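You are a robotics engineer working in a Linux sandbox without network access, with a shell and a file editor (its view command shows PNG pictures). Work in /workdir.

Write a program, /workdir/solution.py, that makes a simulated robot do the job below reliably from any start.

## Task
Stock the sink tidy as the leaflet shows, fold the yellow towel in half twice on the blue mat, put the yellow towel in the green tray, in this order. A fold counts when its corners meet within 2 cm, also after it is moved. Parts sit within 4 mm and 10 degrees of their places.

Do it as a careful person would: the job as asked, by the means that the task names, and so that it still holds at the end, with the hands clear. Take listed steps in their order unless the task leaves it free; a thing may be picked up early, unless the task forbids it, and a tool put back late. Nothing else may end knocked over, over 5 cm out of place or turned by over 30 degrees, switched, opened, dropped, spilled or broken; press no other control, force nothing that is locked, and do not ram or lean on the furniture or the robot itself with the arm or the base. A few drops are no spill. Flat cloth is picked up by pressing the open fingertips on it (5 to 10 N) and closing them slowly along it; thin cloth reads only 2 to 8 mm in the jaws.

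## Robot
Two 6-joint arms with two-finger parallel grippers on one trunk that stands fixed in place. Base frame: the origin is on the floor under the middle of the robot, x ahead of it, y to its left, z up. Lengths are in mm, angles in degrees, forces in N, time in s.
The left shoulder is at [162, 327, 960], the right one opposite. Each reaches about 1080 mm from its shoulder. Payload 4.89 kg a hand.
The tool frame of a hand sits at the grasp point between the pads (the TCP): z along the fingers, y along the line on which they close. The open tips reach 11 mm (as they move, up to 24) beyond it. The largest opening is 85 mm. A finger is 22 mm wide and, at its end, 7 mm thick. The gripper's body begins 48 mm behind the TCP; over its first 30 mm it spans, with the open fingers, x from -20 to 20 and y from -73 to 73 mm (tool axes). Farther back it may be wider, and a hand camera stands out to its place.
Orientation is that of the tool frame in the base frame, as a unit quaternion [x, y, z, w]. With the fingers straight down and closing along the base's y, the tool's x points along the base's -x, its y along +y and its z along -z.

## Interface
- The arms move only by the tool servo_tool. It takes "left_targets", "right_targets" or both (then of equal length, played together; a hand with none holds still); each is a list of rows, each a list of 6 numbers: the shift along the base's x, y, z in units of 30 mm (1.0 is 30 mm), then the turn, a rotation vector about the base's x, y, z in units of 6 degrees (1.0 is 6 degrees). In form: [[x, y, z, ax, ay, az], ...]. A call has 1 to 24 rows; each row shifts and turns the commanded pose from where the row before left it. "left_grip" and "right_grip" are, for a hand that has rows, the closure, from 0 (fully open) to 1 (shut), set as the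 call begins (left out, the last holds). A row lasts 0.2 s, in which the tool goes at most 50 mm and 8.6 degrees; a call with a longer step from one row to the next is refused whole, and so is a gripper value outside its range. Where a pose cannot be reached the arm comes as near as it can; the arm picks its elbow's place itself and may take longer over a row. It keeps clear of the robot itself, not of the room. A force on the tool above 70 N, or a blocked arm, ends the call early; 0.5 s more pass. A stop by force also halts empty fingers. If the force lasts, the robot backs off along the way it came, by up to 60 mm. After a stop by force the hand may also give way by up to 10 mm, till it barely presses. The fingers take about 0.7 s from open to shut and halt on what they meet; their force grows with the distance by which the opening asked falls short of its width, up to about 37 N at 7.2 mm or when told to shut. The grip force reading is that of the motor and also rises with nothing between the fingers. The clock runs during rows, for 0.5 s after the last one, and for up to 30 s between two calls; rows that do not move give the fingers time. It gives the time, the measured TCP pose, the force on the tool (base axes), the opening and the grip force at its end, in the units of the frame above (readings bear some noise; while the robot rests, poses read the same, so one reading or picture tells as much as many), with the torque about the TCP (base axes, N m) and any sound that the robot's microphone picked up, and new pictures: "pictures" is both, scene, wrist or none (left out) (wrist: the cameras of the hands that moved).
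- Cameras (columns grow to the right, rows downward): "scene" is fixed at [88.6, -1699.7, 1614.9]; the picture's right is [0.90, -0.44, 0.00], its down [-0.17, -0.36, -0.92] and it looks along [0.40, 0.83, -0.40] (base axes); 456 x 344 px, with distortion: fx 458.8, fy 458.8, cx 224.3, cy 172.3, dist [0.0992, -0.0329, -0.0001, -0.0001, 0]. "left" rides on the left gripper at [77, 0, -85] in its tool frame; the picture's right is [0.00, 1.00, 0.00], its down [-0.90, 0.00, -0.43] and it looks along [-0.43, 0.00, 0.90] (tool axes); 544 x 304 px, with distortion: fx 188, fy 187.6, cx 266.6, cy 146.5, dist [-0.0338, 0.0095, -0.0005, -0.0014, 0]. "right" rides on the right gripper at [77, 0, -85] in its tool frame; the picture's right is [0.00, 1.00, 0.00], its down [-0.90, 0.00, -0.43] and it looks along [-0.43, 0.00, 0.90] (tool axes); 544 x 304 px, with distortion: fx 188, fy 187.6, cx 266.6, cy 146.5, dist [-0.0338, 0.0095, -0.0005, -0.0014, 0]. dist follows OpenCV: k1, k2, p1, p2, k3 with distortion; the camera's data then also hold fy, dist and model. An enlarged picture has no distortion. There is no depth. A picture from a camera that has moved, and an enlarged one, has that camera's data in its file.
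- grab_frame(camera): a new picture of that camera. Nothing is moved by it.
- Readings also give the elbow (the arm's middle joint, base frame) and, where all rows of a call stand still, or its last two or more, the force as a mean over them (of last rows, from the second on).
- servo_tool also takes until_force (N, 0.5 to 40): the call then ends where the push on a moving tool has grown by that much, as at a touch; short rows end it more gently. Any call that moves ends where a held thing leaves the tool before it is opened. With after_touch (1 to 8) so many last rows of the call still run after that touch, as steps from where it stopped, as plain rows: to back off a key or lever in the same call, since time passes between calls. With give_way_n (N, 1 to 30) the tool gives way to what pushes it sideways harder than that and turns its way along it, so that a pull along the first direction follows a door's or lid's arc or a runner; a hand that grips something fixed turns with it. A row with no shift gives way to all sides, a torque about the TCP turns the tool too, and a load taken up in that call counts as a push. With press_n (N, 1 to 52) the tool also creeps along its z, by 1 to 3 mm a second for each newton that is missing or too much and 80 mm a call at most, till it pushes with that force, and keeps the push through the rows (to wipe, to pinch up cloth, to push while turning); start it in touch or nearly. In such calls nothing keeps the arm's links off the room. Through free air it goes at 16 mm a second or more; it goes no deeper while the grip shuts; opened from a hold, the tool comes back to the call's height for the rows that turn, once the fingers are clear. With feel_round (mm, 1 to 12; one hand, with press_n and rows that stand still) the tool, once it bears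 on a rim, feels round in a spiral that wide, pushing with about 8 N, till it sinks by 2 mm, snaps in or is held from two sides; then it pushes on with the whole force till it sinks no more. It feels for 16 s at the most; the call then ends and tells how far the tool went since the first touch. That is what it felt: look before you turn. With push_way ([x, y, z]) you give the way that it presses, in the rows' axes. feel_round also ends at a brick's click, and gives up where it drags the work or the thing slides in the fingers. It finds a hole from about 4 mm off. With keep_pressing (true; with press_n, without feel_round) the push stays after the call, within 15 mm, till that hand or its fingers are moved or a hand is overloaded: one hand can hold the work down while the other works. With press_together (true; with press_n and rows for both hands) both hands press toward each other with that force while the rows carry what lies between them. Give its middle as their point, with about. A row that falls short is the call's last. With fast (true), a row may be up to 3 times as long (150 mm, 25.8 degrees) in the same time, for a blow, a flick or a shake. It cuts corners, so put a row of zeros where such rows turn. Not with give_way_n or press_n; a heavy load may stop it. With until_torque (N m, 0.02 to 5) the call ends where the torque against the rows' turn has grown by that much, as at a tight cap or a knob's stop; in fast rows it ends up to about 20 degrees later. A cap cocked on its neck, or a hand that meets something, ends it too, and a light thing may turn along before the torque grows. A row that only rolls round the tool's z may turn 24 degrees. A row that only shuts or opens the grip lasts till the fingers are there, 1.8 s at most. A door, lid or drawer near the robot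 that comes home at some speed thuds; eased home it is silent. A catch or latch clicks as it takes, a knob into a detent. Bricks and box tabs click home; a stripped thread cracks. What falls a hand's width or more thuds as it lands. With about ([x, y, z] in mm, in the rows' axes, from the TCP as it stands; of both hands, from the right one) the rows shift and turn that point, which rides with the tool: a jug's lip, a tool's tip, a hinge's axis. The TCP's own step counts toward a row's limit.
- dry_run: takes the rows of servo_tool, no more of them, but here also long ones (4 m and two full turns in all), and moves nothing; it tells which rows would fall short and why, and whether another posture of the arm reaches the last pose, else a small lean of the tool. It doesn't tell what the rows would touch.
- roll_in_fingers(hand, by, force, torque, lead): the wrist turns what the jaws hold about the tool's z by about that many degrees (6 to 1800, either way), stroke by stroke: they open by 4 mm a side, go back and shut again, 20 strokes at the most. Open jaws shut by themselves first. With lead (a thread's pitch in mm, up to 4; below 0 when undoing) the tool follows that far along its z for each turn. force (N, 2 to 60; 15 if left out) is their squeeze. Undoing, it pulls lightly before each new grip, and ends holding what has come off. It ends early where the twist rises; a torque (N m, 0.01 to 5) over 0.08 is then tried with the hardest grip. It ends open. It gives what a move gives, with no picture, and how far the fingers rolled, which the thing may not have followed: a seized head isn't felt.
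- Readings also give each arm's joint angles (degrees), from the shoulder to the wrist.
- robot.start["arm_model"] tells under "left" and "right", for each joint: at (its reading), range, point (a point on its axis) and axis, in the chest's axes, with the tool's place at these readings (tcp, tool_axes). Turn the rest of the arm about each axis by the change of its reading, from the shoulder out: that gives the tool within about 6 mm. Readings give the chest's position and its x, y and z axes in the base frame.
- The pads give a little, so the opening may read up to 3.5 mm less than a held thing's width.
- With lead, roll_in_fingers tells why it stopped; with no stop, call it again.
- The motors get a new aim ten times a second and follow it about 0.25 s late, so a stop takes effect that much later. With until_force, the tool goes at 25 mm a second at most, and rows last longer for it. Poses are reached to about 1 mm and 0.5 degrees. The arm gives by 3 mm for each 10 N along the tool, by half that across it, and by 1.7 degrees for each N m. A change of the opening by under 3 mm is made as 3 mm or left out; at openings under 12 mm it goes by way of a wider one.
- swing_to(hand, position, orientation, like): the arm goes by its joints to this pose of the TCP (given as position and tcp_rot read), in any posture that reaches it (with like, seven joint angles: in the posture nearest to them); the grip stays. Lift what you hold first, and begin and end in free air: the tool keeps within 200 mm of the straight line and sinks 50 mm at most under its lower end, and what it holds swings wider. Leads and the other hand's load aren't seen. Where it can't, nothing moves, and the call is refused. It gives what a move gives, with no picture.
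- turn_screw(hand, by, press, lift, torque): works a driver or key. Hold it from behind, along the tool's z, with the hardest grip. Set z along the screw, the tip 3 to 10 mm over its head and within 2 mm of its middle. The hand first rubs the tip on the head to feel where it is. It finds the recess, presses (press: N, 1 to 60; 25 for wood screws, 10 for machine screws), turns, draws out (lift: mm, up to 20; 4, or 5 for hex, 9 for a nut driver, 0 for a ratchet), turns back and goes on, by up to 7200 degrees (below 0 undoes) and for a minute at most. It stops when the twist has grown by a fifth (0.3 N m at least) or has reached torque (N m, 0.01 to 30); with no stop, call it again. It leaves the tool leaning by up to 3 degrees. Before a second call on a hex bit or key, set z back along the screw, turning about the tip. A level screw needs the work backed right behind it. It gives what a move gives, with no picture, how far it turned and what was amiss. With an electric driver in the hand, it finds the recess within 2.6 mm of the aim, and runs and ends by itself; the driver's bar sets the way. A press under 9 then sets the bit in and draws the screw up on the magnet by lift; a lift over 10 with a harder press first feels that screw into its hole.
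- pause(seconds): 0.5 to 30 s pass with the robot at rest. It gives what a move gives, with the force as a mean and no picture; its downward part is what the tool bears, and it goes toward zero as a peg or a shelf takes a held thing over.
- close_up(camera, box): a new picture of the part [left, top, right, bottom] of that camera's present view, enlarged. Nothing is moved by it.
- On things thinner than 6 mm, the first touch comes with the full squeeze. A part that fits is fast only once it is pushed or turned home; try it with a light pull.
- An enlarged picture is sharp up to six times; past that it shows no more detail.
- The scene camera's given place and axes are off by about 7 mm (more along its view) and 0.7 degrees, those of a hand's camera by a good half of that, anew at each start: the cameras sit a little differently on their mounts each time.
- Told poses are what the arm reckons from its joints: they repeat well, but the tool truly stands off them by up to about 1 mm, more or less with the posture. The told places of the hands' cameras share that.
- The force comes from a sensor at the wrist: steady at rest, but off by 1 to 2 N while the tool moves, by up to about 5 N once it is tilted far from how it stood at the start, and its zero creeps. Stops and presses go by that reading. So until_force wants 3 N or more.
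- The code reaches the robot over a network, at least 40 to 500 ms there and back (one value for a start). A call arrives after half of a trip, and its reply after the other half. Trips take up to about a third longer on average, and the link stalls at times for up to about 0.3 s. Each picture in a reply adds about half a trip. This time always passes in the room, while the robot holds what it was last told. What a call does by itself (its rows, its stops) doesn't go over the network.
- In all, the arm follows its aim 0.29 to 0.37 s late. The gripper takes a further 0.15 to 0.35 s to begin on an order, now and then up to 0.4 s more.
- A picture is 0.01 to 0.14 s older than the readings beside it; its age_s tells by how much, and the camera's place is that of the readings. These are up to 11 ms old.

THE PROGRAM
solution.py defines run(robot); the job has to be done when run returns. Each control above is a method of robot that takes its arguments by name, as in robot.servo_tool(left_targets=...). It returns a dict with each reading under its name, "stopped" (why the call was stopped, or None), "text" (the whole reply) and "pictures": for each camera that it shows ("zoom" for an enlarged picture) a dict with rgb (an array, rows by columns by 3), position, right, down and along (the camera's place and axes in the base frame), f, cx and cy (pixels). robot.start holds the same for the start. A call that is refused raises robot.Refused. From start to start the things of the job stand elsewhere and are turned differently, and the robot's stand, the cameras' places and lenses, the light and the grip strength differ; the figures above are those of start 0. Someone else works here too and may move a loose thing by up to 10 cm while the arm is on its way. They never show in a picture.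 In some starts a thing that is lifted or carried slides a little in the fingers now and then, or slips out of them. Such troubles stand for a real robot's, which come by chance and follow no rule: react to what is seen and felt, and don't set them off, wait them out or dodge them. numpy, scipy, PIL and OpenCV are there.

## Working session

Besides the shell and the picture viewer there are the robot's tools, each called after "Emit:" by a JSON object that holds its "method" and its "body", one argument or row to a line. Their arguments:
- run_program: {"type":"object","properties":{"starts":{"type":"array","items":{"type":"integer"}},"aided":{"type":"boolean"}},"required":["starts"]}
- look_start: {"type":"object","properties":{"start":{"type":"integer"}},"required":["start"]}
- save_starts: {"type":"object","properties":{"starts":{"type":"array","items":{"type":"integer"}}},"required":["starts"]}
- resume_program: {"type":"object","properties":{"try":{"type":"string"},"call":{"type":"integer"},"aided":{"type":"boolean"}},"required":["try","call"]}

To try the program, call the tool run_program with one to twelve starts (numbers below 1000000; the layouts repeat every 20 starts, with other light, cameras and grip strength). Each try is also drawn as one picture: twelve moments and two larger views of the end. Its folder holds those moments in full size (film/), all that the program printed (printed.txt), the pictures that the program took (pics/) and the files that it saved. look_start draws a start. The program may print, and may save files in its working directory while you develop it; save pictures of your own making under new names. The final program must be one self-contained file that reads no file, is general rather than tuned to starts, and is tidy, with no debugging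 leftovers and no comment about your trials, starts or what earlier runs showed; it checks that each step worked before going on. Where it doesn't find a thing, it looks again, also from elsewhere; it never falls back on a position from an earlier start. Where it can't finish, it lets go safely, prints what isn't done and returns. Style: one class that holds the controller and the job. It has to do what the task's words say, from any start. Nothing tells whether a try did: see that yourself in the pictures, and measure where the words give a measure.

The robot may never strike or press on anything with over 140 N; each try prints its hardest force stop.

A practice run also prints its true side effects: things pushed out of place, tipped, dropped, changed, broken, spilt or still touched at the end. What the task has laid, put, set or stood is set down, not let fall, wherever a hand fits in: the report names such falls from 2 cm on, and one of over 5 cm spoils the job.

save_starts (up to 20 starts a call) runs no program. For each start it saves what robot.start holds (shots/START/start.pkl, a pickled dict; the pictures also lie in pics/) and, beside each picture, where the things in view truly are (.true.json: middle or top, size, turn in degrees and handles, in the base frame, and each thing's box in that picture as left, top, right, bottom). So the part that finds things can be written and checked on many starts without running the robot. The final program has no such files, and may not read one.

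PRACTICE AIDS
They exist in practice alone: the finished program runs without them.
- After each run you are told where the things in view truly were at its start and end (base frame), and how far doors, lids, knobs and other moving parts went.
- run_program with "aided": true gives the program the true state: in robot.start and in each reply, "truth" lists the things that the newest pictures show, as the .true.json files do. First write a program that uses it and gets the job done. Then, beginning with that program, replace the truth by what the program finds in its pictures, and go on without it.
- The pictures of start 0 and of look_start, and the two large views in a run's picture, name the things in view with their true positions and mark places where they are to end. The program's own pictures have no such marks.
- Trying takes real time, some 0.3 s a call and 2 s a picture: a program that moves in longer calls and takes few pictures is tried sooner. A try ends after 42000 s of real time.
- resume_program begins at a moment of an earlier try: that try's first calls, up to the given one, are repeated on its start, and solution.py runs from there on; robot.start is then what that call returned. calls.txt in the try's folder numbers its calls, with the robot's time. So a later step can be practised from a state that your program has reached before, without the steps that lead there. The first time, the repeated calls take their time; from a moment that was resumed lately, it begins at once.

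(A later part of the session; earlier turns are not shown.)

```bash
cd /workdir && cat src/tidy.py
```

```text
from sight import *

SURE = 0.7


class Tidy:
    def socket(self, name):
        return np.r_[self.tidy[:2] + PARTS[name][5] * self.heading(self.tidy[2]), self.tidy[2]]

    def note_part(self, name, place, foot=FOOT):
        ratio, profile = PARTS[name][1:3]
        wide = 2 * max(r for _, r in profile)
        self.parts[name] = place
        if name not in self.homes or abs((place - self.tidy)[:2] @ self.heading(self.tidy[2] + 90)) > 55:
            self.homes[name] = place
        self.blocks[name] = (place[:2], place[2], (wide * (ratio or 0.9), wide * (1 if ratio else 0.9)), foot + profile[-1][0])

    def note_tidy(self, place):
        self.tidy = place
        self.blocks["tidy"] = (place[:2], place[2], (282, 64), FOOT + 22)
        self.blocks["tall socket"] = (self.socket("bottle")[:2], place[2], (50, 50), FOOT + 37)

    def overview(self, hand, names, fallen=None):
        """Finds the tidy and these parts. Returns the place of the one that may have fallen, if it lies."""
        middle, angle = self.blocks["brown tray"][:2]
        yaw = self.near_turn(angle, self.bearing(self.back), 180)
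        for shift, height in ((0, 280), (-50, 350), (50, 350)):
            self.view(hand, middle + shift * self.heading(yaw), height, yaw)
            self.calibrate(hand)
            picture = self.look(hand, self.ring(FOOT, 230) + [*middle, 0])
            tidy = self.find_tidy(picture, np.r_[middle, yaw])
            if tidy is None:
                continue
            self.note_tidy(tidy)
            near = np.r_[middle, tidy[2]]
            fits = {name: self.find_upright(picture, name, near, 250) for name in names}
            merit, lying = self.find_lying(picture, fallen, near, 250) if fallen else (0, None)
            if merit > SURE and merit > fits[fallen][0] + 0.1:
                del fits[fallen]
            if all(merit > SURE for merit, _ in fits.values()):
                for name, (_, place) in fits.items():
                    self.note_part(name, place)
                return None if fallen in fits else lying
        raise Trouble("the tidy or one of its parts was not found")

    def grip_pose(self, name, place, turn, pitch, foot=FOOT):
        yaw = place[2] + turn
        q = self.pose(place, foot + PARTS[name][3] + 10 + 5 * np.sin(np.radians(pitch)), yaw, pitch * self.heading(yaw))
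        q[:3] += 10 * self.rotation(q).apply(UP)
        return q

    def plan_grip(self, name, hands):
        """The hand, its turn against the part and its pitch that best reach both the part and its socket."""
        ratio, width = PARTS[name][1], PARTS[name][4]
        self.blocks.pop(name, None)
        place, socket = self.parts[name], self.socket(name)
        place[2] = socket[2] + ((place[2] - socket[2] + 90) % 180 - 90 if ratio else 0)
        plans = []
        for hand in hands:
            for turn in range(-360, 361, 180 if ratio else 30):
                for pitch in range(0, 37, 6):
                    poses = np.array([self.grip_pose(name, spot, turn, pitch, FOOT + rise)
                                      for spot, rises in ((place, (0, 75)), (socket, (7, 75))) for rise in rises])
                    cost = pitch + self.strain(hand, poses, width + 14) + abs(poses[0, 3] - self.where(hand)[3]) / 12
                    plans.append((cost + 12 * (turn % 180 > 0), hand, turn, pitch))
        self.note_part(name, place)
        return min(plans)

    def see_socket(self, name, picture):
        """Sights the tidy anew, from close above a socket."""
        socket = self.socket(name)
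        points, ways = self.tidy_outline()
        points = points - [PARTS[name][5], 0, 0]
        seen = self.sample(picture["clear"], self.project(picture, self.placed(points, socket)))[0] > 0.5
        place, contrast = self.snap(picture, (points[seen], ways[seen]), self.placed, socket, (4, 4, 0.4))
        if contrast < 0.17 or np.linalg.norm((place - socket)[:2]) > 6.5:
            raise Trouble("the tidy is no longer where it was")
        self.note_tidy(np.r_[place[:2] - PARTS[name][5] * self.heading(place[2]), place[2]])

    def close_look(self, hand, place):
        return self.look(hand, np.vstack([self.ring(z, 65) + [*place[:2], 0] for z in (FOOT, FOOT + 60)]))

    def take(self, name, hand):
        """Grips a part. Returns the turn and the pitch of the hand."""
        profile, height, width = PARTS[name][2:5]
        opening = width + 18
        for _ in range(4):
            _, _, turn, pitch = self.plan_grip(name, [hand])
            aim = self.parts[name]
            self.travel(hand, self.grip_pose(name, aim, turn, pitch, FOOT + profile[-1][0] - height + 14), opening)
            foot = SEAT if np.linalg.norm((aim - self.socket(name))[:2]) < 12 else FOOT
            merit, place = self.find_upright(self.close_look(hand, aim), name, aim, 12, foot)
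            if merit < SURE:
                raise Trouble(f"the {name} is no longer where it was")
            self.note_part(name, place)
            if np.linalg.norm((place - aim)[:2]) < 6:
                break
        else:
            raise Trouble(f"the {name} could not be sighted")
        del self.blocks[name]
        self.grip(name, hand, self.grip_pose(name, place, turn, pitch, foot))
        return turn, pitch

    def grip(self, name, hand, goal):
        """Lowers the open fingers beside a part, as far as they go, and shuts them on it."""
        width = PARTS[name][4]
        self.move({hand: [np.r_[goal[:2], self.where(hand)[2] - 8, goal[3:]]]}, gap=width + 18)
        if self.move({hand: [goal]}, step=5, until_force=8):
            self.move({hand: [self.where(hand) + [0, 0, 3, 0, 0, 0]]})
            if self.where(hand)[2] > goal[2] + 24:
                raise Trouble(f"the fingers do not get beside the {name}")
        self.jaws([hand], width - (12 if name == "block" else 7), rows=7)
        if self.state[hand + "_finger_gap"] > width + 4 or not self.laden(hand):
            raise Trouble(f"the {name} was not gripped")

    def lift(self, name, hand, turn, pitch):
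        """How far above the tray's floor the hand holds a part."""
        return self.where(hand)[2] - self.grip_pose(name, self.tidy, turn, pitch)[2]

    def carry(self, name, hand, turn, pitch, start, end):
        """Carries a gripped part low over the other things, from one place to above another."""
        footprint = self.lines(self.ring(0, max(r for _, r in PARTS[name][2]), PARTS[name][1]), pitch=8)[0]
        under = self.placed(footprint, np.linspace(start, end, 20))
        high = FOOT + max(min(PARTS[name][6] + 15, 49), self.lift(name, hand, turn, pitch) + 12)
        while self.distance(under + high * UP).min() < 7:
            high += 4
        self.must(self.move({hand: [self.grip_pose(name, spot, turn, pitch, high) for spot in (start, end)]}, step=11, rest=1))

    def lower(self, hand, goal):
        """Lowers a gripped part till it stands. Returns how far above its goal that is."""
        if not self.move({hand: [goal + [0, 0, 22, 0, 0, 0]]}, step=8, until_force=5):
            self.move({hand: [goal - [0, 0, 2, 0, 0, 0]]}, step=3, until_force=4)
        return self.where(hand)[2] - goal[2]

    def insert(self, name, hand, goal):
        """Lowers a part into its socket. Where it lands on the rim, it is lifted and tried a little to each side."""
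        rim, lead = PARTS[name][6:]
        axes, lift = np.array([self.heading(goal[3]), self.heading(goal[3] + 90)]), 0
        rings = ((0, 0, 1), (1.7, 0, 6), (2.9, 30, 6), (3.4, 0, 6))
        for shift in (radius * self.heading(first + 60 * k) for radius, first, count in rings for k in range(count)):
            aim, now = goal + [*np.add(shift, (lead, 0)) @ axes, 0, 0, 0, 0], self.where(hand) + [0, 0, lift, 0, 0, 0]
            self.move({hand: [now] * (lift > 0) + [np.r_[aim[:2], now[2], aim[3:]]]})
            height = self.lower(hand, aim)
            if height < rim - 12:
                return self.note_tidy(self.tidy + [*shift @ axes, 0])
            if height > rim + 1:
                raise Trouble(f"the {name} has slid in the fingers")
            lift = 6
        raise Trouble(f"the {name} does not go into its socket")

    def leave(self, name, hand):
        profile, height, width = PARTS[name][2:5]
        self.jaws([hand], width + 10)
        self.move({hand: [self.where(hand) + [0, 0, profile[-1][0] - height + 16, 0, 0, 0]]}, step=25, rest=1)

    def put_back(self, name, hand, turn, pitch):
        """Stands the gripped part where it stood before."""
        self.carry(name, hand, turn, pitch, self.socket(name), self.homes[name])
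        self.lower(hand, self.grip_pose(name, self.homes[name], turn, pitch, TABLE))
        self.leave(name, hand)

    def put(self, name, hand, turn, pitch):
        """Sets the gripped part into its socket, or back where it stood if that fails."""
        held = self.state[hand + "_finger_gap"]
        self.carry(name, hand, turn, pitch, self.parts[name], self.socket(name))
        if self.state[hand + "_finger_gap"] < held - 3 or self.state[hand + "_grasp_force"] < 2:
            raise Trouble(f"the {name} slipped out of the fingers")
        try:
            picture = self.close_look(hand, self.socket(name))
            foot = FOOT + self.lift(name, hand, turn, pitch)
            body = np.vstack([self.ring(foot + z, r + 2, PARTS[name][1]) for z, r in PARTS[name][2]])
            self.hide(picture, self.placed(body, self.socket(name))[0])
            self.see_socket(name, picture)
            self.insert(name, hand, self.grip_pose(name, self.socket(name), turn, pitch, SEAT))
        except Trouble:
            self.put_back(name, hand, turn, pitch)
            raise
        self.leave(name, hand)
        if not self.seated(name, hand):
            self.grip(name, hand, self.grip_pose(name, self.socket(name), turn, pitch, SEAT + 3))
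            self.put_back(name, hand, turn, pitch)
            raise Trouble(f"the {name} sat askew")

    def seated(self, name, hand):
        picture = self.close_look(hand, self.socket(name))
        merit, place = self.find_upright(picture, name, self.socket(name), 12, SEAT)
        return merit > SURE and np.linalg.norm((place - self.socket(name))[:2]) < 6.8

    def lying_pose(self, name, place, turn, lean):
        """The grip on a lying part, with a lean towards its top and to its left."""
        (thick, _, high), along = self.extent(name), self.heading(place[2])
        point = place[:2] + along * (PARTS[name][3] + 6 - high / 2)
        q = self.pose(point, FOOT + thick / 2, place[2] + turn, np.array(lean) @ [along, self.left_of(along)])
        q[:3] += min(10, thick / 2 - 10) * self.rotation(q).apply(UP)
        return q

    def take_lying(self, name, hand, place, turn, lean):
        """Grips a lying part and lifts it."""
        opening, goal = PARTS[name][4] + 18, self.lying_pose(name, place, turn, lean)
        self.travel(hand, goal + [0, 0, 75, 0, 0, 0], opening, TABLE + 100)
        merit, seen = self.find_lying(self.close_look(hand, place), name, place, 12)
        seen[2] = self.near_turn(seen[2], place[2], 180 if name == "soap" else 360)
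        if merit > SURE and abs(seen[2] - place[2]) < 25:
            goal = self.lying_pose(name, seen, turn, lean)
        self.grip(name, hand, goal)
        self.must(self.move({hand: [goal + [0, 0, 65, 0, 0, 0]]}, step=11))

    def free_spot(self, hand):
        """A bare spot at the mat's front, close to the brown tray."""
        middle = self.blocks["brown tray"][0]
        self.view(hand, middle - 100 * self.back, 300, self.bearing(self.back))
        picture = self.look(hand)
        spots = self.origin + 65 * self.back + np.outer((middle - self.origin) @ self.aside + np.arange(-300, 301, 10), self.aside)
        patch = np.array([(x, y, TABLE) for x in range(-55, 76, 10) for y in range(-60, 61, 10)])
        places = np.c_[spots, np.full(len(spots), self.bearing(self.back))]
        bare = self.sample(self.tint(picture, ["mat"]), self.project(picture, self.placed(patch, places))).mean(1)
        clear = self.distance(self.placed(patch * [1, 1, 0], places)).min(1)
        return spots[np.argmax(bare + np.minimum(clear, 15) / 60 - np.linalg.norm(spots - middle, axis=1) / 2000)]

    def stand_up(self, name, hand, place):
        """Stands a fallen part up. It is laid on the mat with its top to the front and taken anew, aslant: half a
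        roll of the wrist then turns it upright."""
        self.blocks.pop(name, None)
        width, spot, facing = PARTS[name][4], self.free_spot(hand), self.bearing(self.back)
        bench = np.r_[spot, self.near_turn(facing + 180, place[2])]

        def strain(turn, lean):
            poses = [self.lying_pose(name, at, turn, lean) + [0, 0, up, 0, 0, 0] for at in (place, bench) for up in (8, 75)]
            return self.strain(hand, poses, width + 14) + np.hypot(*lean)

        rolls = (0,) if PARTS[name][1] else range(-24, 25, 8)
        turn, lean = min(itertools.product(range(-540, 541, 180), itertools.product(range(-24, 25, 8), rolls)), key=lambda plan: strain(*plan))
        self.take_lying(name, hand, place, turn, lean)
        start, end = self.lying_pose(name, place, turn, lean), self.lying_pose(name, bench, turn, lean) - [0, 0, FOOT - TABLE, 0, 0, 0]
        under = np.linspace(start, end, 20)[:, None, :3] + self.ring(-self.extent(name)[0] / 2, self.extent(name)[2] / 2 + 12)
        up = next(up for up in range(65, 400, 10) if self.distance(under + up * UP).min() > 5)
        self.must(self.move({hand: [q + [0, 0, up, 0, 0, 0] for q in (start, end)]}, step=16))
        self.lower(hand, end)
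        self.jaws([hand], width + 14)
        self.move({hand: [end + [0, 0, 75, 0, 0, 0]]}, step=16)
        self.take_lying(name, hand, bench, facing - bench[2], (-45, 0))
        rolled = self.where(hand) + [0, 0, 25, 0, 0, 0]
        rolled[3] = self.near_turn(rolled[3] + 180, self.azimuth(hand, spot))
        self.must(self.move({hand: [rolled]}))
        goal = np.r_[spot, TABLE + PARTS[name][3] + 2, rolled[3:]]
        self.must(self.move({hand: [np.r_[spot, rolled[2:]]]}, step=11))
        self.lower(hand, goal)
        self.jaws([hand], width + 14)
        self.move({hand: [self.where(hand) + [*-self.back * ahead, up, 0, 0, 0] for ahead, up in ((45, 45), (60, 130))]}, step=16)
        self.note_part(name, np.r_[spot - 6 * self.back, facing], TABLE)

    def stock_tidy(self):
        hand = self.near
        self.park(OTHER[hand])
        names = list(PARTS)
        self.overview(hand, names)
        for name in PARTS:
            for attempt in range(6):
                try:
                    lying = self.overview(hand, names, name) if attempt else None
                    if lying is not None:
                        self.stand_up(name, hand, lying)
                    self.put(name, hand, *self.take(name, hand))
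                    break
                except (Trouble, self.robot.Refused) as trouble:
                    print(f"Trying again: {trouble}.")
                    if self.laden(hand):
                        self.move({hand: [self.where(hand) - [0, 0, self.where(hand)[2] - FOOT, 0, 0, 0]]}, step=5, until_force=5)
                    self.jaws([hand], PARTS[name][4] + 18)
            else:
                raise Trouble(f"the {name} is not in the tidy")
            self.note_part(name, self.socket(name), SEAT)
            names.remove(name)
        self.park(hand)
```

```bash
cd /workdir && cat src/cloth.py
```

```text
import itertools
from sight import *

WIDTH, LENGTH = 290.0, 392.0
HALF = 202.0
MARGIN = 30.0
DEPTH = 275.0
LAYER = 1.06
BRINK = -18.5
JUT = 22.0
JUTS = (19, 24, 29)
HEM, CREASE = (1, 42), (2, 50)
SLANT = 10.0
SCOOP = 52.0
DRAW = 372.0
FREE = 375.0


class Cloth:
    @staticmethod
    def grid(middle, half, z):
        x, y = np.meshgrid(*(np.arange(-half, half + 1.0) + value for value in middle))
        return np.dstack([x, y, 0 * x + z])

    def top_view(self, picture, middle, half, z=TABLE + 2):
        """The mat about a spot as seen from above, a pixel a millimetre: how surely each point shows the towel,
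        shows the bare table, and shows one of the towel's white lines."""
        grid = self.grid(middle, half, z)
        pixels = self.project(picture, grid)
        rgb = self.sample(picture["rgb"].astype(np.float32), pixels)
        red, green, blue = cv2.split(rgb * self.gains[picture["hand"]] + 6)
        clear = self.sample(picture["clear"], pixels) > 0.99
        warmth, depth = (red - blue) / (red + blue), (grid[..., :2] - self.origin) @ self.back
        redness, on_mat = (red - green) / np.maximum(green - blue, 8), depth > 3
        yellow = (red > 0.9 * green) & np.where(on_mat, (green > 1.42 * blue) & (redness < 0.72), (green > 1.8 * blue) & (redness < 0.55))
        glare = (rgb[..., :2].min(-1) > 205) & (rgb[..., 2] < rgb[..., 0] + 4) & (depth < 415) & (on_mat | (redness < 0.3))
        behind = grid[..., :2] - grid[0, 0, :2] + (7 - depth[..., None]) * self.back
        glare &= on_mat | (depth < BRINK - 3) | (self.sample((yellow | glare).astype(np.float32), behind) > 0.5)
        labels = cv2.connectedComponents(cv2.morphologyEx((yellow | glare).astype(np.uint8), cv2.MORPH_OPEN, np.ones((3, 3))))[1]
        solid = (labels > 0) & (np.bincount(labels.ravel(), yellow.ravel()) > 30)[labels]
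        near = cv2.morphologyEx(solid.astype(np.uint8), cv2.MORPH_CLOSE, cv2.getStructuringElement(cv2.MORPH_ELLIPSE, (21, 21))) > 0
        towel = clear & (solid | near & ((warmth > 0.02) | (rgb.min(-1) > 235)))
        full = cv2.dilate(warmth * solid, np.ones((13, 13)))
        stripe = np.clip(2.5 * (1 - warmth / np.maximum(full, 0.1)) - 0.5, 0, 1) * towel
        return np.dstack([towel, clear & ~towel, stripe]).astype(np.float32)

    def find_corners(self, picture, middle, half):
        """The towel's corners that lie flat and free on the table, best first, as (score, [x, y, first, second]):
        the towel lies anticlockwise from the first edge's bearing to the second's. A true corner is sharp and
        shows a plain square within two white lines."""
        layers = self.top_view(picture, middle, half)
        towel, bare, stripe = cv2.split(cv2.GaussianBlur(layers, (0, 0), 1.0))
        share = cv2.filter2D(layers[..., 0], -1, cv2.getStructuringElement(cv2.MORPH_ELLIPSE, (37, 37)) / 1030)
        run = np.arange(3.0, 32, 2)
        square = np.stack(np.meshgrid(run[1:9], run[1:9]), -1).reshape(-1, 2)

        def mean(layer, points, places):
            places = np.atleast_2d(places)
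            edges = self.heading(places[:, 2:]).transpose(1, 2, 0)
            return self.sample(layer, places[:, None, :2] + np.asarray(points) @ edges).mean(1)

        def beside(off):
            return np.c_[run, off + 0 * run], np.c_[off + 0 * run, run]

        found = []
        grid = np.stack(np.meshgrid(*[np.linspace(-1, 1, 5)] * 4), -1).reshape(-1, 4) * [1, 1, 2.5, 2.5]
        for contour in cv2.findContours(layers[..., 0].astype(np.uint8), cv2.RETR_EXTERNAL, cv2.CHAIN_APPROX_NONE)[0]:
            rim = contour[:, 0]
            shares = share[rim[:, 1], rim[:, 0]]
            lowest = np.min([np.roll(shares, k) for k in range(-8, 9)], 0)
            for k in np.flatnonzero((shares == lowest) & (shares < 0.4) & (len(rim) > 150)):
                inward = self.bearing(rim[(k + 20) % len(rim)] + rim[k - 20] - 2.0 * rim[k])
                place = np.r_[rim[k], inward - 43, inward + 43]
                for span in (5, 2.5, 1.2, 0.6):
                    tries = place + span * grid
                    fits = mean(towel, np.vstack(beside(1.5)), tries) + mean(bare, np.vstack(beside(-1.5)), tries) - 1
                    fits -= np.maximum(np.abs(tries[:, 3] - tries[:, 2] - 86) - 6, 0) / 80
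                    place = tries[np.argmax(fits)]
                lines = np.max([[mean(stripe, line, place)[0] for line in beside(off)] for off in range(24, 37)], 0)
                faults = 3 * mean(stripe, square, place) + 1.5 - mean(bare, np.vstack(beside(-8)), place)
                faults -= mean(towel, [(2, 2), (1.5, 4), (4, 1.5)], place) / 2
                found.append((fits.max() + lines.mean() / 2 + lines.min() / 2 - faults[0], place + [*(middle - half), 0, 0]))
        found.sort(key=lambda corner: -corner[0])
        return [(score, place) for k, (score, place) in enumerate(found)
                if all(np.linalg.norm((place - better)[:2]) > 10 for _, better in found[:k])]

    def look_down(self, hand, middle, reach):
        return self.look(hand, self.ring(TABLE, reach) + [*middle, 0])

    def find_outlines(self, hand, middle, reach, whole=False, in_tray=False):
        """The outlines of the towel's pieces about a spot, as a hand's camera shows them, the largest first. A whole
        outline also runs along what hides the towel."""
        towel, bare, stripe = cv2.split(self.top_view(self.look_down(hand, middle, reach), middle, reach))
        if in_tray:
            towel *= self.distance(self.grid(middle, reach, 0)) < -4
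        self.stripes = stripe, middle - reach
        contours = cv2.findContours(towel.astype(np.uint8), cv2.RETR_EXTERNAL, cv2.CHAIN_APPROX_NONE)[0]
        rims = [contour[:, 0] for contour in sorted(contours, key=cv2.contourArea, reverse=True)] or [np.zeros((0, 2), int)]
        bare = cv2.dilate(bare, np.ones((3, 3))) > 0
        return [rim[whole | bare[rim[:, 1], rim[:, 0]]] + middle - reach for rim in rims]

    def margin(self, start, end, inward):
        """By how much the nearest white line of the newest view lies farther inside an edge than it does inside a hem."""
        (stripe, corner), offsets = self.stripes, np.arange(-27.0, 28)
        points = np.linspace(start, end, 30) + (MARGIN + offsets[:, None, None]) * inward - corner
        return offsets[np.argmax(np.convolve(self.sample(stripe, points).mean(1) - np.abs(offsets) / 300, np.ones(7), "same"))]

    def tips_of(self, rim, chord):
        """The tips of an outline, sharpest first, as (point, bearing into the cloth, angle)."""
        first, second = (np.degrees(np.arctan2(*(np.roll(rim, step, 0) - rim).T[::-1])) for step in (chord, -chord))
        angle = (second - first) % 360
        sharp = (angle > 24) & (angle < 122) & (angle == np.min([np.roll(angle, k) for k in range(-10, 11)], 0))
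        tips = []
        for k in np.flatnonzero(sharp & (len(rim) > 4 * chord)):
            close, inward = np.roll(rim, 8 - k, 0)[:17], first[k] + angle[k] / 2
            tips.append((close[np.argmin(close @ self.heading(inward))], inward, angle[k]))
        return sorted(tips, key=lambda tip: tip[2])

    def find_tip(self, hand, near, way, reach=40, chord=22):
        """The tip of the towel, within reach of a spot, that points along `way` and sticks out farthest, or None."""
        tips = [tip for rim in self.find_outlines(hand, near, reach + 35, True) if len(rim) for tip in self.tips_of(rim, chord)
                if np.linalg.norm(tip[0] - near) < reach and self.unit(way) @ self.heading(tip[1]) < -0.5]
        return max(tips, key=lambda tip: tip[0] @ way, default=None)

    def look_over(self, hand, middle, height):
        self.park(OTHER[hand])
        self.view(hand, middle, height, self.near_turn(self.bearing(self.aside), 0, 180))
        if self.mounts[hand][1] < 0.52:
            self.calibrate(hand)

    def find_brink(self, hand):
        """Sights the front edges of the mat and the table from close by."""
        def put(points, tries):
            return self.placed(points, np.c_[self.spot(0) + tries[:, :1] * self.back, self.bearing(self.back) + tries[:, 1]])

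        outline = self.lines(*[[(depth, -170, TABLE), (depth, 170, TABLE)] for depth in (0, BRINK)], pitch=4)
        self.park(OTHER[hand])
        self.view(hand, self.spot(65), 90, self.near_turn(self.bearing(self.back), 10, 180))
        self.calibrate(hand)
        (shift, turn), _ = self.snap(self.look(hand), outline, put, np.zeros(2), (18, 2))
        front, self.back = self.spot(shift), self.heading(self.bearing(self.back) + turn)
        self.aside = self.left_of(self.back)
        self.origin = front - self.lane * self.aside

    def depth(self, point):
        return (point[..., :2] - self.origin) @ self.back

    def find_tray(self, hand):
        """Sights the green tray from above."""
        middle = self.blocks["green tray"][0]
        self.look_over(hand, middle, 280)
        picture = self.look(hand)
        filled = self.tint(picture, ["green", "moss"])
        green = np.min([self.sample(filled, self.project(picture, self.grid(middle, 300, TABLE + z))) for z in (10, 28)], 0)
        box = self.patch(green > 0.5, self.grid(middle, 300, 0), 20000)
        if box is None:
            raise Trouble("the green tray was not found")
        self.blocks["green tray"] = (*box, TABLE + 28)

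    def spot(self, depth, across=0.0):
        """A point of the mat: so far behind its front edge, and so far to the left of the free lane's middle."""
        return self.origin + depth * self.back + (self.lane + across) * self.aside

    def find_lane(self, corners, depth=0.0, slant=0.0):
        """Chooses the strip of the mat to work on: near both arms, and so that an outline with these corners (back,
        left, up), turned and set so far back, is clear of the trays and what stands on them."""
        self.lane, lanes = 0.0, np.arange(-330, 331, 3.0)
        rim = self.lines([*corners, corners[0]], pitch=15)[0]
        rim = self.placed(np.vstack([rim, rim * [1, 0.4, 1]]), [*self.spot(depth), self.bearing(self.back) + slant])
        rim[..., 2] = np.where(rim[..., 2] > 0, TABLE + rim[..., 2], 0)
        rims = rim + lanes[:, None, None] * np.r_[self.aside, 0]
        away = np.linalg.norm(rims.mean(1)[:, :2] - (600, -80), axis=1)
        self.lane = lanes[np.argmin(away / 5 - np.minimum(self.distance(rims).min(1), 30))]

    def over(self, depth, across, height, yaw, lean=(0.0, 0.0)):
        return self.pose(self.spot(depth, across), TABLE + height, yaw, lean), None

    @staticmethod
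    def tilt(layers, gap):
        """The roll at which one finger stands on so many layers of cloth, and the other on the mat."""
        return np.degrees(np.arcsin(layers * LAYER / (gap + 7)))

    def pinch_poses(self, grips, kind, flip):
        """The poses at which pinches begin, pitched as far as it takes to keep all their stages in reach."""
        (layers, opening), wishes, rolls = kind, {}, {}
        first = self.tilt(layers, opening)
        for hand, (point, inward, yaw) in grips.items():
            rolls[hand] = first if inward @ (point - [60, 420 * SIDE[hand]]) > 0 else self.tilt(layers, 16) + 2
            wishes[hand] = self.pose(point + inward * opening / 2, TABLE + 1, yaw, inward * rolls[hand]), self.heading(yaw)
        poses = self.fit(wishes, opening, flip)
        for hand, q in poses.items():
            pitch = q[4:] @ wishes[hand][1]
            q += np.r_[wishes[hand][1] * np.clip(pitch / 1.5, -8, 8), 11 * abs(np.sin(np.radians(pitch))), 0, (first - rolls[hand]) * grips[hand][1]]
        return poses

    def load(self, hand):
        return np.r_[self.state[hand + "_ft_force"], self.state[hand + "_wrist_torque"]]

    def pinch(self, grips, kind):
        """Pinches up cloth for {hand: (where the outer finger sets down, the way to the inner one, yaw)}. The inner
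        finger pins the layers while the outer one slides on the mat and arches them; the torque tells whether
        both bear. Returns whether each hand holds cloth."""
        def imbalance(hand):
            (x, y), load = grips[hand][1], self.load(hand) - free[hand]
            lever = (1000 * load[3:5] @ [y, -x] - TIP * load[:2] @ [x, y]) / max(load[2], 3)
            return np.clip(lever / (self.state[hand + "_finger_gap"] / 2 + 3.5), -1, 1) - 0.2

        def stroke(gap, shift, rolls):
            count, order = max(1, int(shift / 2.5)), {}
            for hand, (_, (x, y), _) in grips.items():
                row = np.r_[np.array([x, y, 0]) * (shift - TIP * np.radians(rolls(hand))) / 30, np.array([y, -x, 0]) * rolls(hand) / 6]
                order.update({hand + "_targets": [(row / count).tolist()] * count + STILL * 2, hand + "_grip": 1 - gap / 85})
            self.must(self.servo(press_n=10, **order)["stopped"])

        (layers, opening), poses = kind, self.pinch_poses(grips, kind, False)
        gaps = np.linspace(opening, 16, round((opening - 4) / 12))
        for hand in sorted(poses, key=lambda hand: np.linalg.norm((self.where(hand) - poses[hand])[:2])):
            self.travel(hand, poses[hand] + [0, 0, 50, 0, 0, 0], gaps[0], TABLE + 80)
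        self.must(self.move({hand: [q + [0, 0, 18, 0, 0, 0]] for hand, q in poses.items()}, step=18, rest=2))
        free = {hand: self.load(hand) for hand in grips}
        self.must(self.move({hand: [q + [0, 0, 6, 0, 0, 0], q] for hand, q in poses.items()}, step=18))
        stroke(gaps[0], 0, lambda hand: self.tilt(layers, gaps[0]) - self.where(hand)[4:] @ grips[hand][1])
        for _ in range(5):
            if all(abs(imbalance(hand)) < 0.35 and self.load(hand)[2] - free[hand][2] > 6 for hand in grips):
                break
            stroke(gaps[0], 0, lambda hand: imbalance(hand) * (0.3 + abs(imbalance(hand)) / 2))
        for before, gap in zip(gaps, gaps[1:]):
            stroke(gap, (before - gap) / 2 + 5 * (gap == gaps[-1]),
                   lambda hand: self.tilt(layers, gap) - self.tilt(layers, before) + imbalance(hand) / 2)
        stroke(0, 0, lambda hand: 2)
        self.move({hand: [self.where(hand) + [0, 0, 4, 0, 0, 0]] for hand in grips}, gap=0, rest=2)
        return self.holds(grips, 2.25 * layers - 0.5)

    def holds(self, hands, least=0.5):
        return all(self.state[hand + "_finger_gap"] > least for hand in hands)

    def let_go(self, hands, opening=32, way=(0, 0)):
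        self.jaws(hands, opening, rows=2)
        now = {hand: self.where(hand) for hand in hands}
        above = self.fit({hand: (q + [*np.multiply(way, 15), 90, 0, 0, 0], None) for hand, q in now.items()}, opening)
        self.move({hand: [q + [*np.multiply(way, 5), 28, 0, 0, 0], above[hand]] for hand, q in now.items()}, step=22)

    def hover(self, grips, kind, flip=False):
        """Brings the hands above their grips, to look from close by. Returns their yaws."""
        opening = kind[1]
        poses = self.fit({hand: (q + [0, 0, 80, 0, 0, 0], None) for hand, q in self.pinch_poses(grips, kind, flip).items()}, opening)
< truncated lines 247-479 >
...corner on that side juts out so far over the table's
        edge. Returns its corners; those at the front that droop or are unclear are reckoned from the back ones."""
        slant, goal = SLANT, BRINK - jut + HALF - 9
        for attempt in range(5):
            rim, corners, flaws = self.find_quad(hand, middle, slant)
            if not attempt and jut == JUTS[0]:
                self.check_fold(corners, width)
            middle, edge = sum(corners.values()) / 4, corners[1, -side] - corners[1, side]
            slant = self.near_turn(self.bearing(edge) - self.bearing(self.aside), 0, 180)
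            for j in (1, -1):
                if flaws[-1, j] > 12 or self.depth(corners[-1, j]) < BRINK:
                    corners[-1, j] = corners[1, j] - HALF * self.heading(self.bearing(self.back) + slant)
            lack = self.depth(corners[-1, side]) - BRINK + jut
            if lack < 5:
                return corners
            room = self.distance(np.c_[np.linspace(corners[-1, side], corners[1, side], 9), np.zeros(9)]).min()
            turn = np.clip((8 - side * slant) / 20, 0, 1)
            point = corners[1, side] + edge / 2 + turn * ((27 + 14 * attempt) * self.unit(edge) - edge / 2)
            way = side * self.aside * np.clip((room - 10) / lack, -0.3, 0.4 * turn) - self.back
            start = rim[np.argmin(np.linalg.norm(rim - point, axis=1))] - 12 * way
            goal -= min(lack, 12) * (attempt > 0)
            self.shove(hand, start, start + way * max(self.depth(start) - goal, 20))
            middle -= lack / 2 * self.back
        raise Trouble("the towel could not be slid to the table's edge")

    def scoop_poses(self, spot, bearing, yaw, opening):
        """The way of the open fingers, pointing along a bearing, under a corner that juts out over the table's edge:
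        the lower one rises close by that edge, and stops where the jaws would shut on `spot`."""
        (cos, sin), inward = self.heading(SCOOP), self.heading(bearing)
        half, short = opening / 2, 13 * (opening / 85) ** 2
        lead = self.depth(spot - inward * (half * cos + short * sin)) - BRINK + 4.5 + 11 * abs(inward @ self.aside)
        catch, swept = spot - lead * self.back, spot - max(lead, 0) * self.back
        away, low = catch - 36 * inward - 8 * self.back, 15 - 0.79 * opening
        return np.array([self.pose(point, TABLE + up + half * sin - short * cos, yaw, SCOOP * inward)
                         for point, up in ((away, 50), (away, low), (catch, low), (swept, 7), (spot, 7))])

    def scoop_cost(self, hand, poses, opening):
        balls, radii, slack = self.arm(hand, poses, opening)
        return 4 * max(0, 6 - (self.distance(balls) - radii).min()) + 4 * max(0, 12 - slack.min())

    def scoop(self, hand, poses, opening, least):
        """Takes all layers of a jutting corner by their faces. The hand eases back as the jaws shut, lest the lower
        finger push the corner over. Backs out, and returns False, where the jaws hold less than they should."""
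        self.travel(hand, poses[0], opening, TABLE + 70)
        self.must(self.move({hand: poses[1:3]}, step=15))
        self.must(self.move({hand: poses[3:]}, step=9, rest=1))
        ease = np.r_[self.unit(poses[-1, 4:]) * opening / 8, 0, 0, 0, 0]
        for k in range(3):
            self.must(self.move({hand: [poses[-1] - k * ease]}, step=5, gap=opening * (2 - k) / 3, rest=2))
        return self.holds([hand], least) or self.back_out(hand, poses, opening)

    def back_out(self, hand, poses, opening):
        self.jaws([hand], opening)
        self.must(self.move({hand: poses[-2::-1] + self.where(hand) - poses[-1]}, step=15))
        return False

    def flatten(self, anew):
        """Lays the towel out again, from one end and then from the other, till its back edge lies flat and free; with
        `anew` it does so at least once. Returns that edge's ends."""
        for attempt in range(4):
            rim, corners, flaws = self.find_quad("right", self.spot(170))
            ends = self.by_hand(corners[1, 1], corners[1, -1])
            _, width, out = self.facing(ends, self.back)
            if cv2.contourArea(rim.astype(np.float32)) < 0.36 * WIDTH * LENGTH:
                self.spread_out()
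                continue
            if attempt >= anew and max(abs(width - WIDTH), flaws[1, 1], flaws[1, -1], abs(self.margin(*ends.values(), -out))) < 14:
                return ends
            self.find_lane([(depth, across, 0) for depth, across in ((0, -150), (0, 162), (240, 162), (240, -150))])
            poses, way = self.take_edge(ends, self.back)(self.edge(28))
            self.draw_up(poses, way, DRAW - 25)
            self.glide(poses, way, [(-270, 70), (-190, 24)], step=36)
            self.let_go(HANDS, way=-way)
            corners = self.find_quad("right", self.spot(170))[1]
            self.lay_forward(self.take_edge(self.by_hand(corners[-1, 1], corners[-1, -1]), way, WIDTH)(self.edge(DEPTH))[0])
        raise Trouble("the towel does not lie flat")

    def sight_tail(self, tail, way):
        """The ends of the towel's lower edge that is to lie at `tail`, from what of it is not over the brink, and
        the flaw of its inner corner."""
        outer, inner = sorted(HANDS, key=lambda hand: self.depth(tail[hand]))
        along = self.unit(tail[outer] - tail[inner])
        rim = self.find_outlines(inner, tail[inner] + 45 * along, 115)[0]
        corner, flaw = self.square_corner(rim, way, -along)
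        rim = np.vstack([rim, self.find_outlines(outer, tail[outer] - 80 * along, 105)[0]])
        ahead, run = np.array([way, along]) @ (rim[self.depth(rim) > BRINK - 18] - corner).T
        hem = (run > 100) & (run < WIDTH - 30) & (np.abs(ahead) < 5 + run / 8)
        slope = np.median(ahead[hem] / run[hem]) if hem.sum() > 20 else 0
        return {inner: corner, outer: corner + WIDTH * (along + slope * way) + 4 * way}, flaw

    def fold_once(self, ends):
        """Hangs the towel from the ends of its back edge, draws it up till its lower end lies at the front, aslant
        and with the left corner jutting out, and turns the held edge over onto that."""
        place = self.take_edge(ends, self.back, WIDTH)
        depth, half = BRINK - JUT + WIDTH / 2 * self.heading(SLANT)[1], WIDTH / 2
        self.find_lane([(0, 3 - half, 0), (0, half + 20, 0), (200, half + 20, 0), (DRAW, half - 20, 45), (DRAW, -half, 45),
                        (200, 3 - half, 0)], depth, SLANT)
        tail, more = self.edge(depth, SLANT), -np.inf
        outer, inner = sorted(HANDS, key=lambda hand: self.depth(tail[hand]))
        poses, way = place(tail)
        arch, extra = [(-305, 115), (-232, 165), (-150, 105), (-108, 77)], 0
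        for attempt in range(6):
            if more <= 0:
                self.draw_up(poses, way, DRAW + extra)
            else:
                self.glide(poses, way, [*arch[-2::-1], (-DRAW - extra, 45)], step=26)
            self.glide(poses, way, arch, step=26, rest=1)
            seen, flaw = self.sight_tail(tail, way)
            ahead = {hand: (seen[hand] - tail[hand]) @ way for hand in HANDS}
            more = 0.6 * ahead[outer] + 0.4 * ahead[inner] if flaw < 16 or attempt > 2 else 0
            if 0 < abs(more) < 7:
                poses, way = place(seen)
                for hand, q in poses.items():
                    q[:2] -= way * np.clip(FREE - DRAW - extra - ahead[hand], -6, 35)
                self.glide(poses, way, [(-75, 55)], step=20)
                return self.land(poses, way, HEM[1] - 8)
            extra = np.clip(extra + more, -60, 25)
        raise Trouble("the towel's lower half did not lie flat")

    def fold_twice(self):
        """Turns one half of the doubled towel over onto the other: one hand scoops up the open corner, and the
        other pinches the closed one."""
        kind = CREASE
        front, rear = self.near, OTHER[self.near]
        for jut in JUTS[:2]:
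            corners = self.jut_out(rear, self.spot(60, 20), 1, WIDTH + 8, jut)
            held, far = ({front: corners[-1, j], rear: corners[1, j]} for j in (1, -1))
            way = self.facing(held, -self.aside)[2]
            along = self.unit(held[rear] - held[front])
            yaws = {hand: self.near_turn(self.bearing(way) + 90, self.azimuth(hand, held[hand]), 180) for hand in HANDS}
            self.park(rear)
            spot = held[front] + 42 * way + 14 * along
            plans = {skew: self.scoop_poses(spot, self.bearing(way) + skew, yaws[front] + skew, 56) for skew in (0, 10, 20, 30)}
            skew = min(plans, key=lambda skew: skew / 2 + self.scoop_cost(front, plans[skew], 56))
            if self.scoop(front, plans[skew], 56, 2.0):
                break
        else:
            raise Trouble("the towel's open corner was not gripped")
        spots, yaws[front] = {front: spot}, yaws[front] + skew
        inside = np.clip(15 - self.distance(np.r_[held[rear] - 20 * along, TABLE]), -4, 4)
        for _ in range(3):
            yaw = self.hover({rear: (held[rear] + inside * way - 20 * along, way, yaws[rear])}, kind, flip=True)[rear]
            held[rear] = (self.find_end(rear, held[rear], -way, along, 30) or [held[rear]])[0]
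            if self.pinch({rear: (held[rear] + inside * way - 20 * along, way, yaw)}, kind):
                break
            self.let_go([rear], way=-way)
        else:
            self.back_out(front, plans[skew], 56)
            raise Trouble("the towel's closed corner was not gripped")
        spots[rear], yaws[rear] = held[rear] + (kind[1] - 4 + inside) * way - 20 * along, yaw
        offsets = {front: np.array([25, 11]), rear: np.array([kind[1] - 8 + inside, -20])}

        def over(ends, share, height):
            """The hands' poses at a share of their way to the mirror images of their spots at these ends."""
            edge = self.unit(ends[rear] - ends[front])
            out = self.facing(ends, way)[2]
            turn = self.near_turn(self.bearing(out) - self.bearing(way), 0)
            return {hand: self.pose(spots[hand] + share * (ends[hand] + offsets[hand] @ [-out, edge] - spots[hand]), TABLE + height,
                                    yaws[hand] + share * (turn - 2 * skew * (hand == front))) for hand in HANDS}

        self.must(self.follow([{hand: (q, None) for hand, q in over(far, share, height).items()}
                               for share, height in ((0.06, 40), (0.27, 74), (0.57, 83), (0.8, 57))], step=22, rest=1))
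        inset = kind[1] - 8
        self.land({hand: q + [*way * inset, 0, 0, 0, 0] for hand, q in over(far, 1, 0).items()}, way, inset, front)

    def plan_carry(self, hand, corner, diagonal):
        """The best scoop for the folded towel's open corner, the hand's pose as the towel hangs, its last pose in the
        tray and the way it goes there. Where the fingers come in askew to the diagonal, the hand is then pitched so that
        this hangs plumb. It stays tipped as in the scoop, for setting it upright would shift the layers."""
        middle, angle = self.blocks["green tray"][:2]
        plans = []
        for skew, off, lean in itertools.product((0, 10, 20, 30), (0, -8, 8), np.arange(SCOOP, 10, -8)):
            inward, final = diagonal - skew, self.near_turn(angle, self.bearing(self.back), 180) + 36.5 + off
            turn, way = self.near_turn(final - inward, 0), -self.heading(final)
            yaw = self.near_turn(inward - 90, self.azimuth(hand, corner) - turn / 2, 180)
            poses = self.scoop_poses(corner + 54 * self.heading(diagonal), inward, yaw, 72)
            hang, last = (self.tipped(self.pose(point, FOOT, yaw + by, skew * self.heading(inward + by - 90)), lean * self.heading(inward + by))
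                          for point, by in ((poses[-1], 0), (middle + 84 * way, turn)))
            free, slack = self.room(hand, [last + [*(ahead * way), up, 0, 0, 0] for ahead, up in ((-228, 245), (0, 70), (45, 70))], 22)
            cost = 2 * max(0, 12 - slack.min()) + 2 * max(0, 12 - free.min()) + self.scoop_cost(hand, poses, 72)
            plans.append((cost - skew / 2 + abs(off) - lean, poses, hang, last, way))
        return min(plans, key=lambda plan: plan[0])[1:]

    def put_in_tray(self):
        """Scoops up the four corners together and trails the hanging towel into the green tray."""
        hand = "right"
        for jut in JUTS:
            corners = self.jut_out(hand, self.spot(90, -50), -1, WIDTH / 2 + 6, jut)
            self.find_tray(hand)
            poses, hang, last, way = self.plan_carry(hand, corners[-1, -1], self.bearing(corners[1, 1] - corners[-1, -1]))
            if self.scoop(hand, poses, 72, 3.4):
                break
        else:
            raise Trouble("the towel's four corners were not gripped")
        self.glide({hand: hang}, self.unit(poses[-1, 4:]), [(14, 75), (45, 150), (90, 240)], step=26)
        self.blocks["green tray"] = (*self.blocks["green tray"][:3], FOOT)
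        self.glide({hand: last}, way, [(-228, 250)], step=30, rest=1)
        self.glide({hand: last}, way, [(-228, 230), (-225, 214), (-188, 194), (-104, 125), (-37, 48), (-12, 38), (0, 37)], step=24)
        self.jaws([hand], 22)
        self.must(self.follow([{hand: (last + [*way * ahead, up, 0, 0, 0], None)} for ahead, up in ((42, 52), (48, 95))], step=12, gap=22))
        corners = self.find_quad(hand, self.blocks["green tray"][0], self.bearing(-way) - 36.5 - self.bearing(self.back), True)[1]
        self.check_fold(corners, WIDTH / 2 + 6)

    def lay_off(self):
        """Lays the towel back on the mat, if a hand holds it. Returns whether one did."""
        now = {hand: self.where(hand) for hand in HANDS if self.laden(hand)}
        for hand in HANDS:
            if hand not in now and self.state[hand + "_finger_gap"] < 20:
                self.let_go([hand])
        if now:
            shift = self.back * (DEPTH - np.mean([self.depth(q) for q in now.values()]))
            try:
                self.lay_forward({hand: self.pose(q[:2] + shift, TABLE, q[3]) for hand, q in now.items()})
            except (Trouble, self.robot.Refused):
                self.follow([{hand: (self.over(120, (self.where(hand)[:2] - self.spot(0)) @ self.aside, 30, q[3])) for hand, q in now.items()}])
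                self.let_go(now)
        return bool(now)

    def find_open_lane(self):
        self.find_lane([(0, -WIDTH / 2, 0), (0, WIDTH / 2 + 12, 0), (DEPTH, WIDTH / 2 - 12, 0), (DEPTH, -WIDTH / 2 - 22, 0)])

    def fold_towel(self):
        self.find_open_lane()
        self.find_brink(self.near)
        for attempt in range(4):
            try:
                if not attempt:
                    self.spread_out()
                self.fold_once(self.flatten(attempt and not laid))
                break
            except (Trouble, self.robot.Refused) as trouble:
                print(f"Trying again: {trouble}.")
                laid = self.lay_off()
        else:
            raise Trouble("the towel is not folded")
        self.fold_twice()
```

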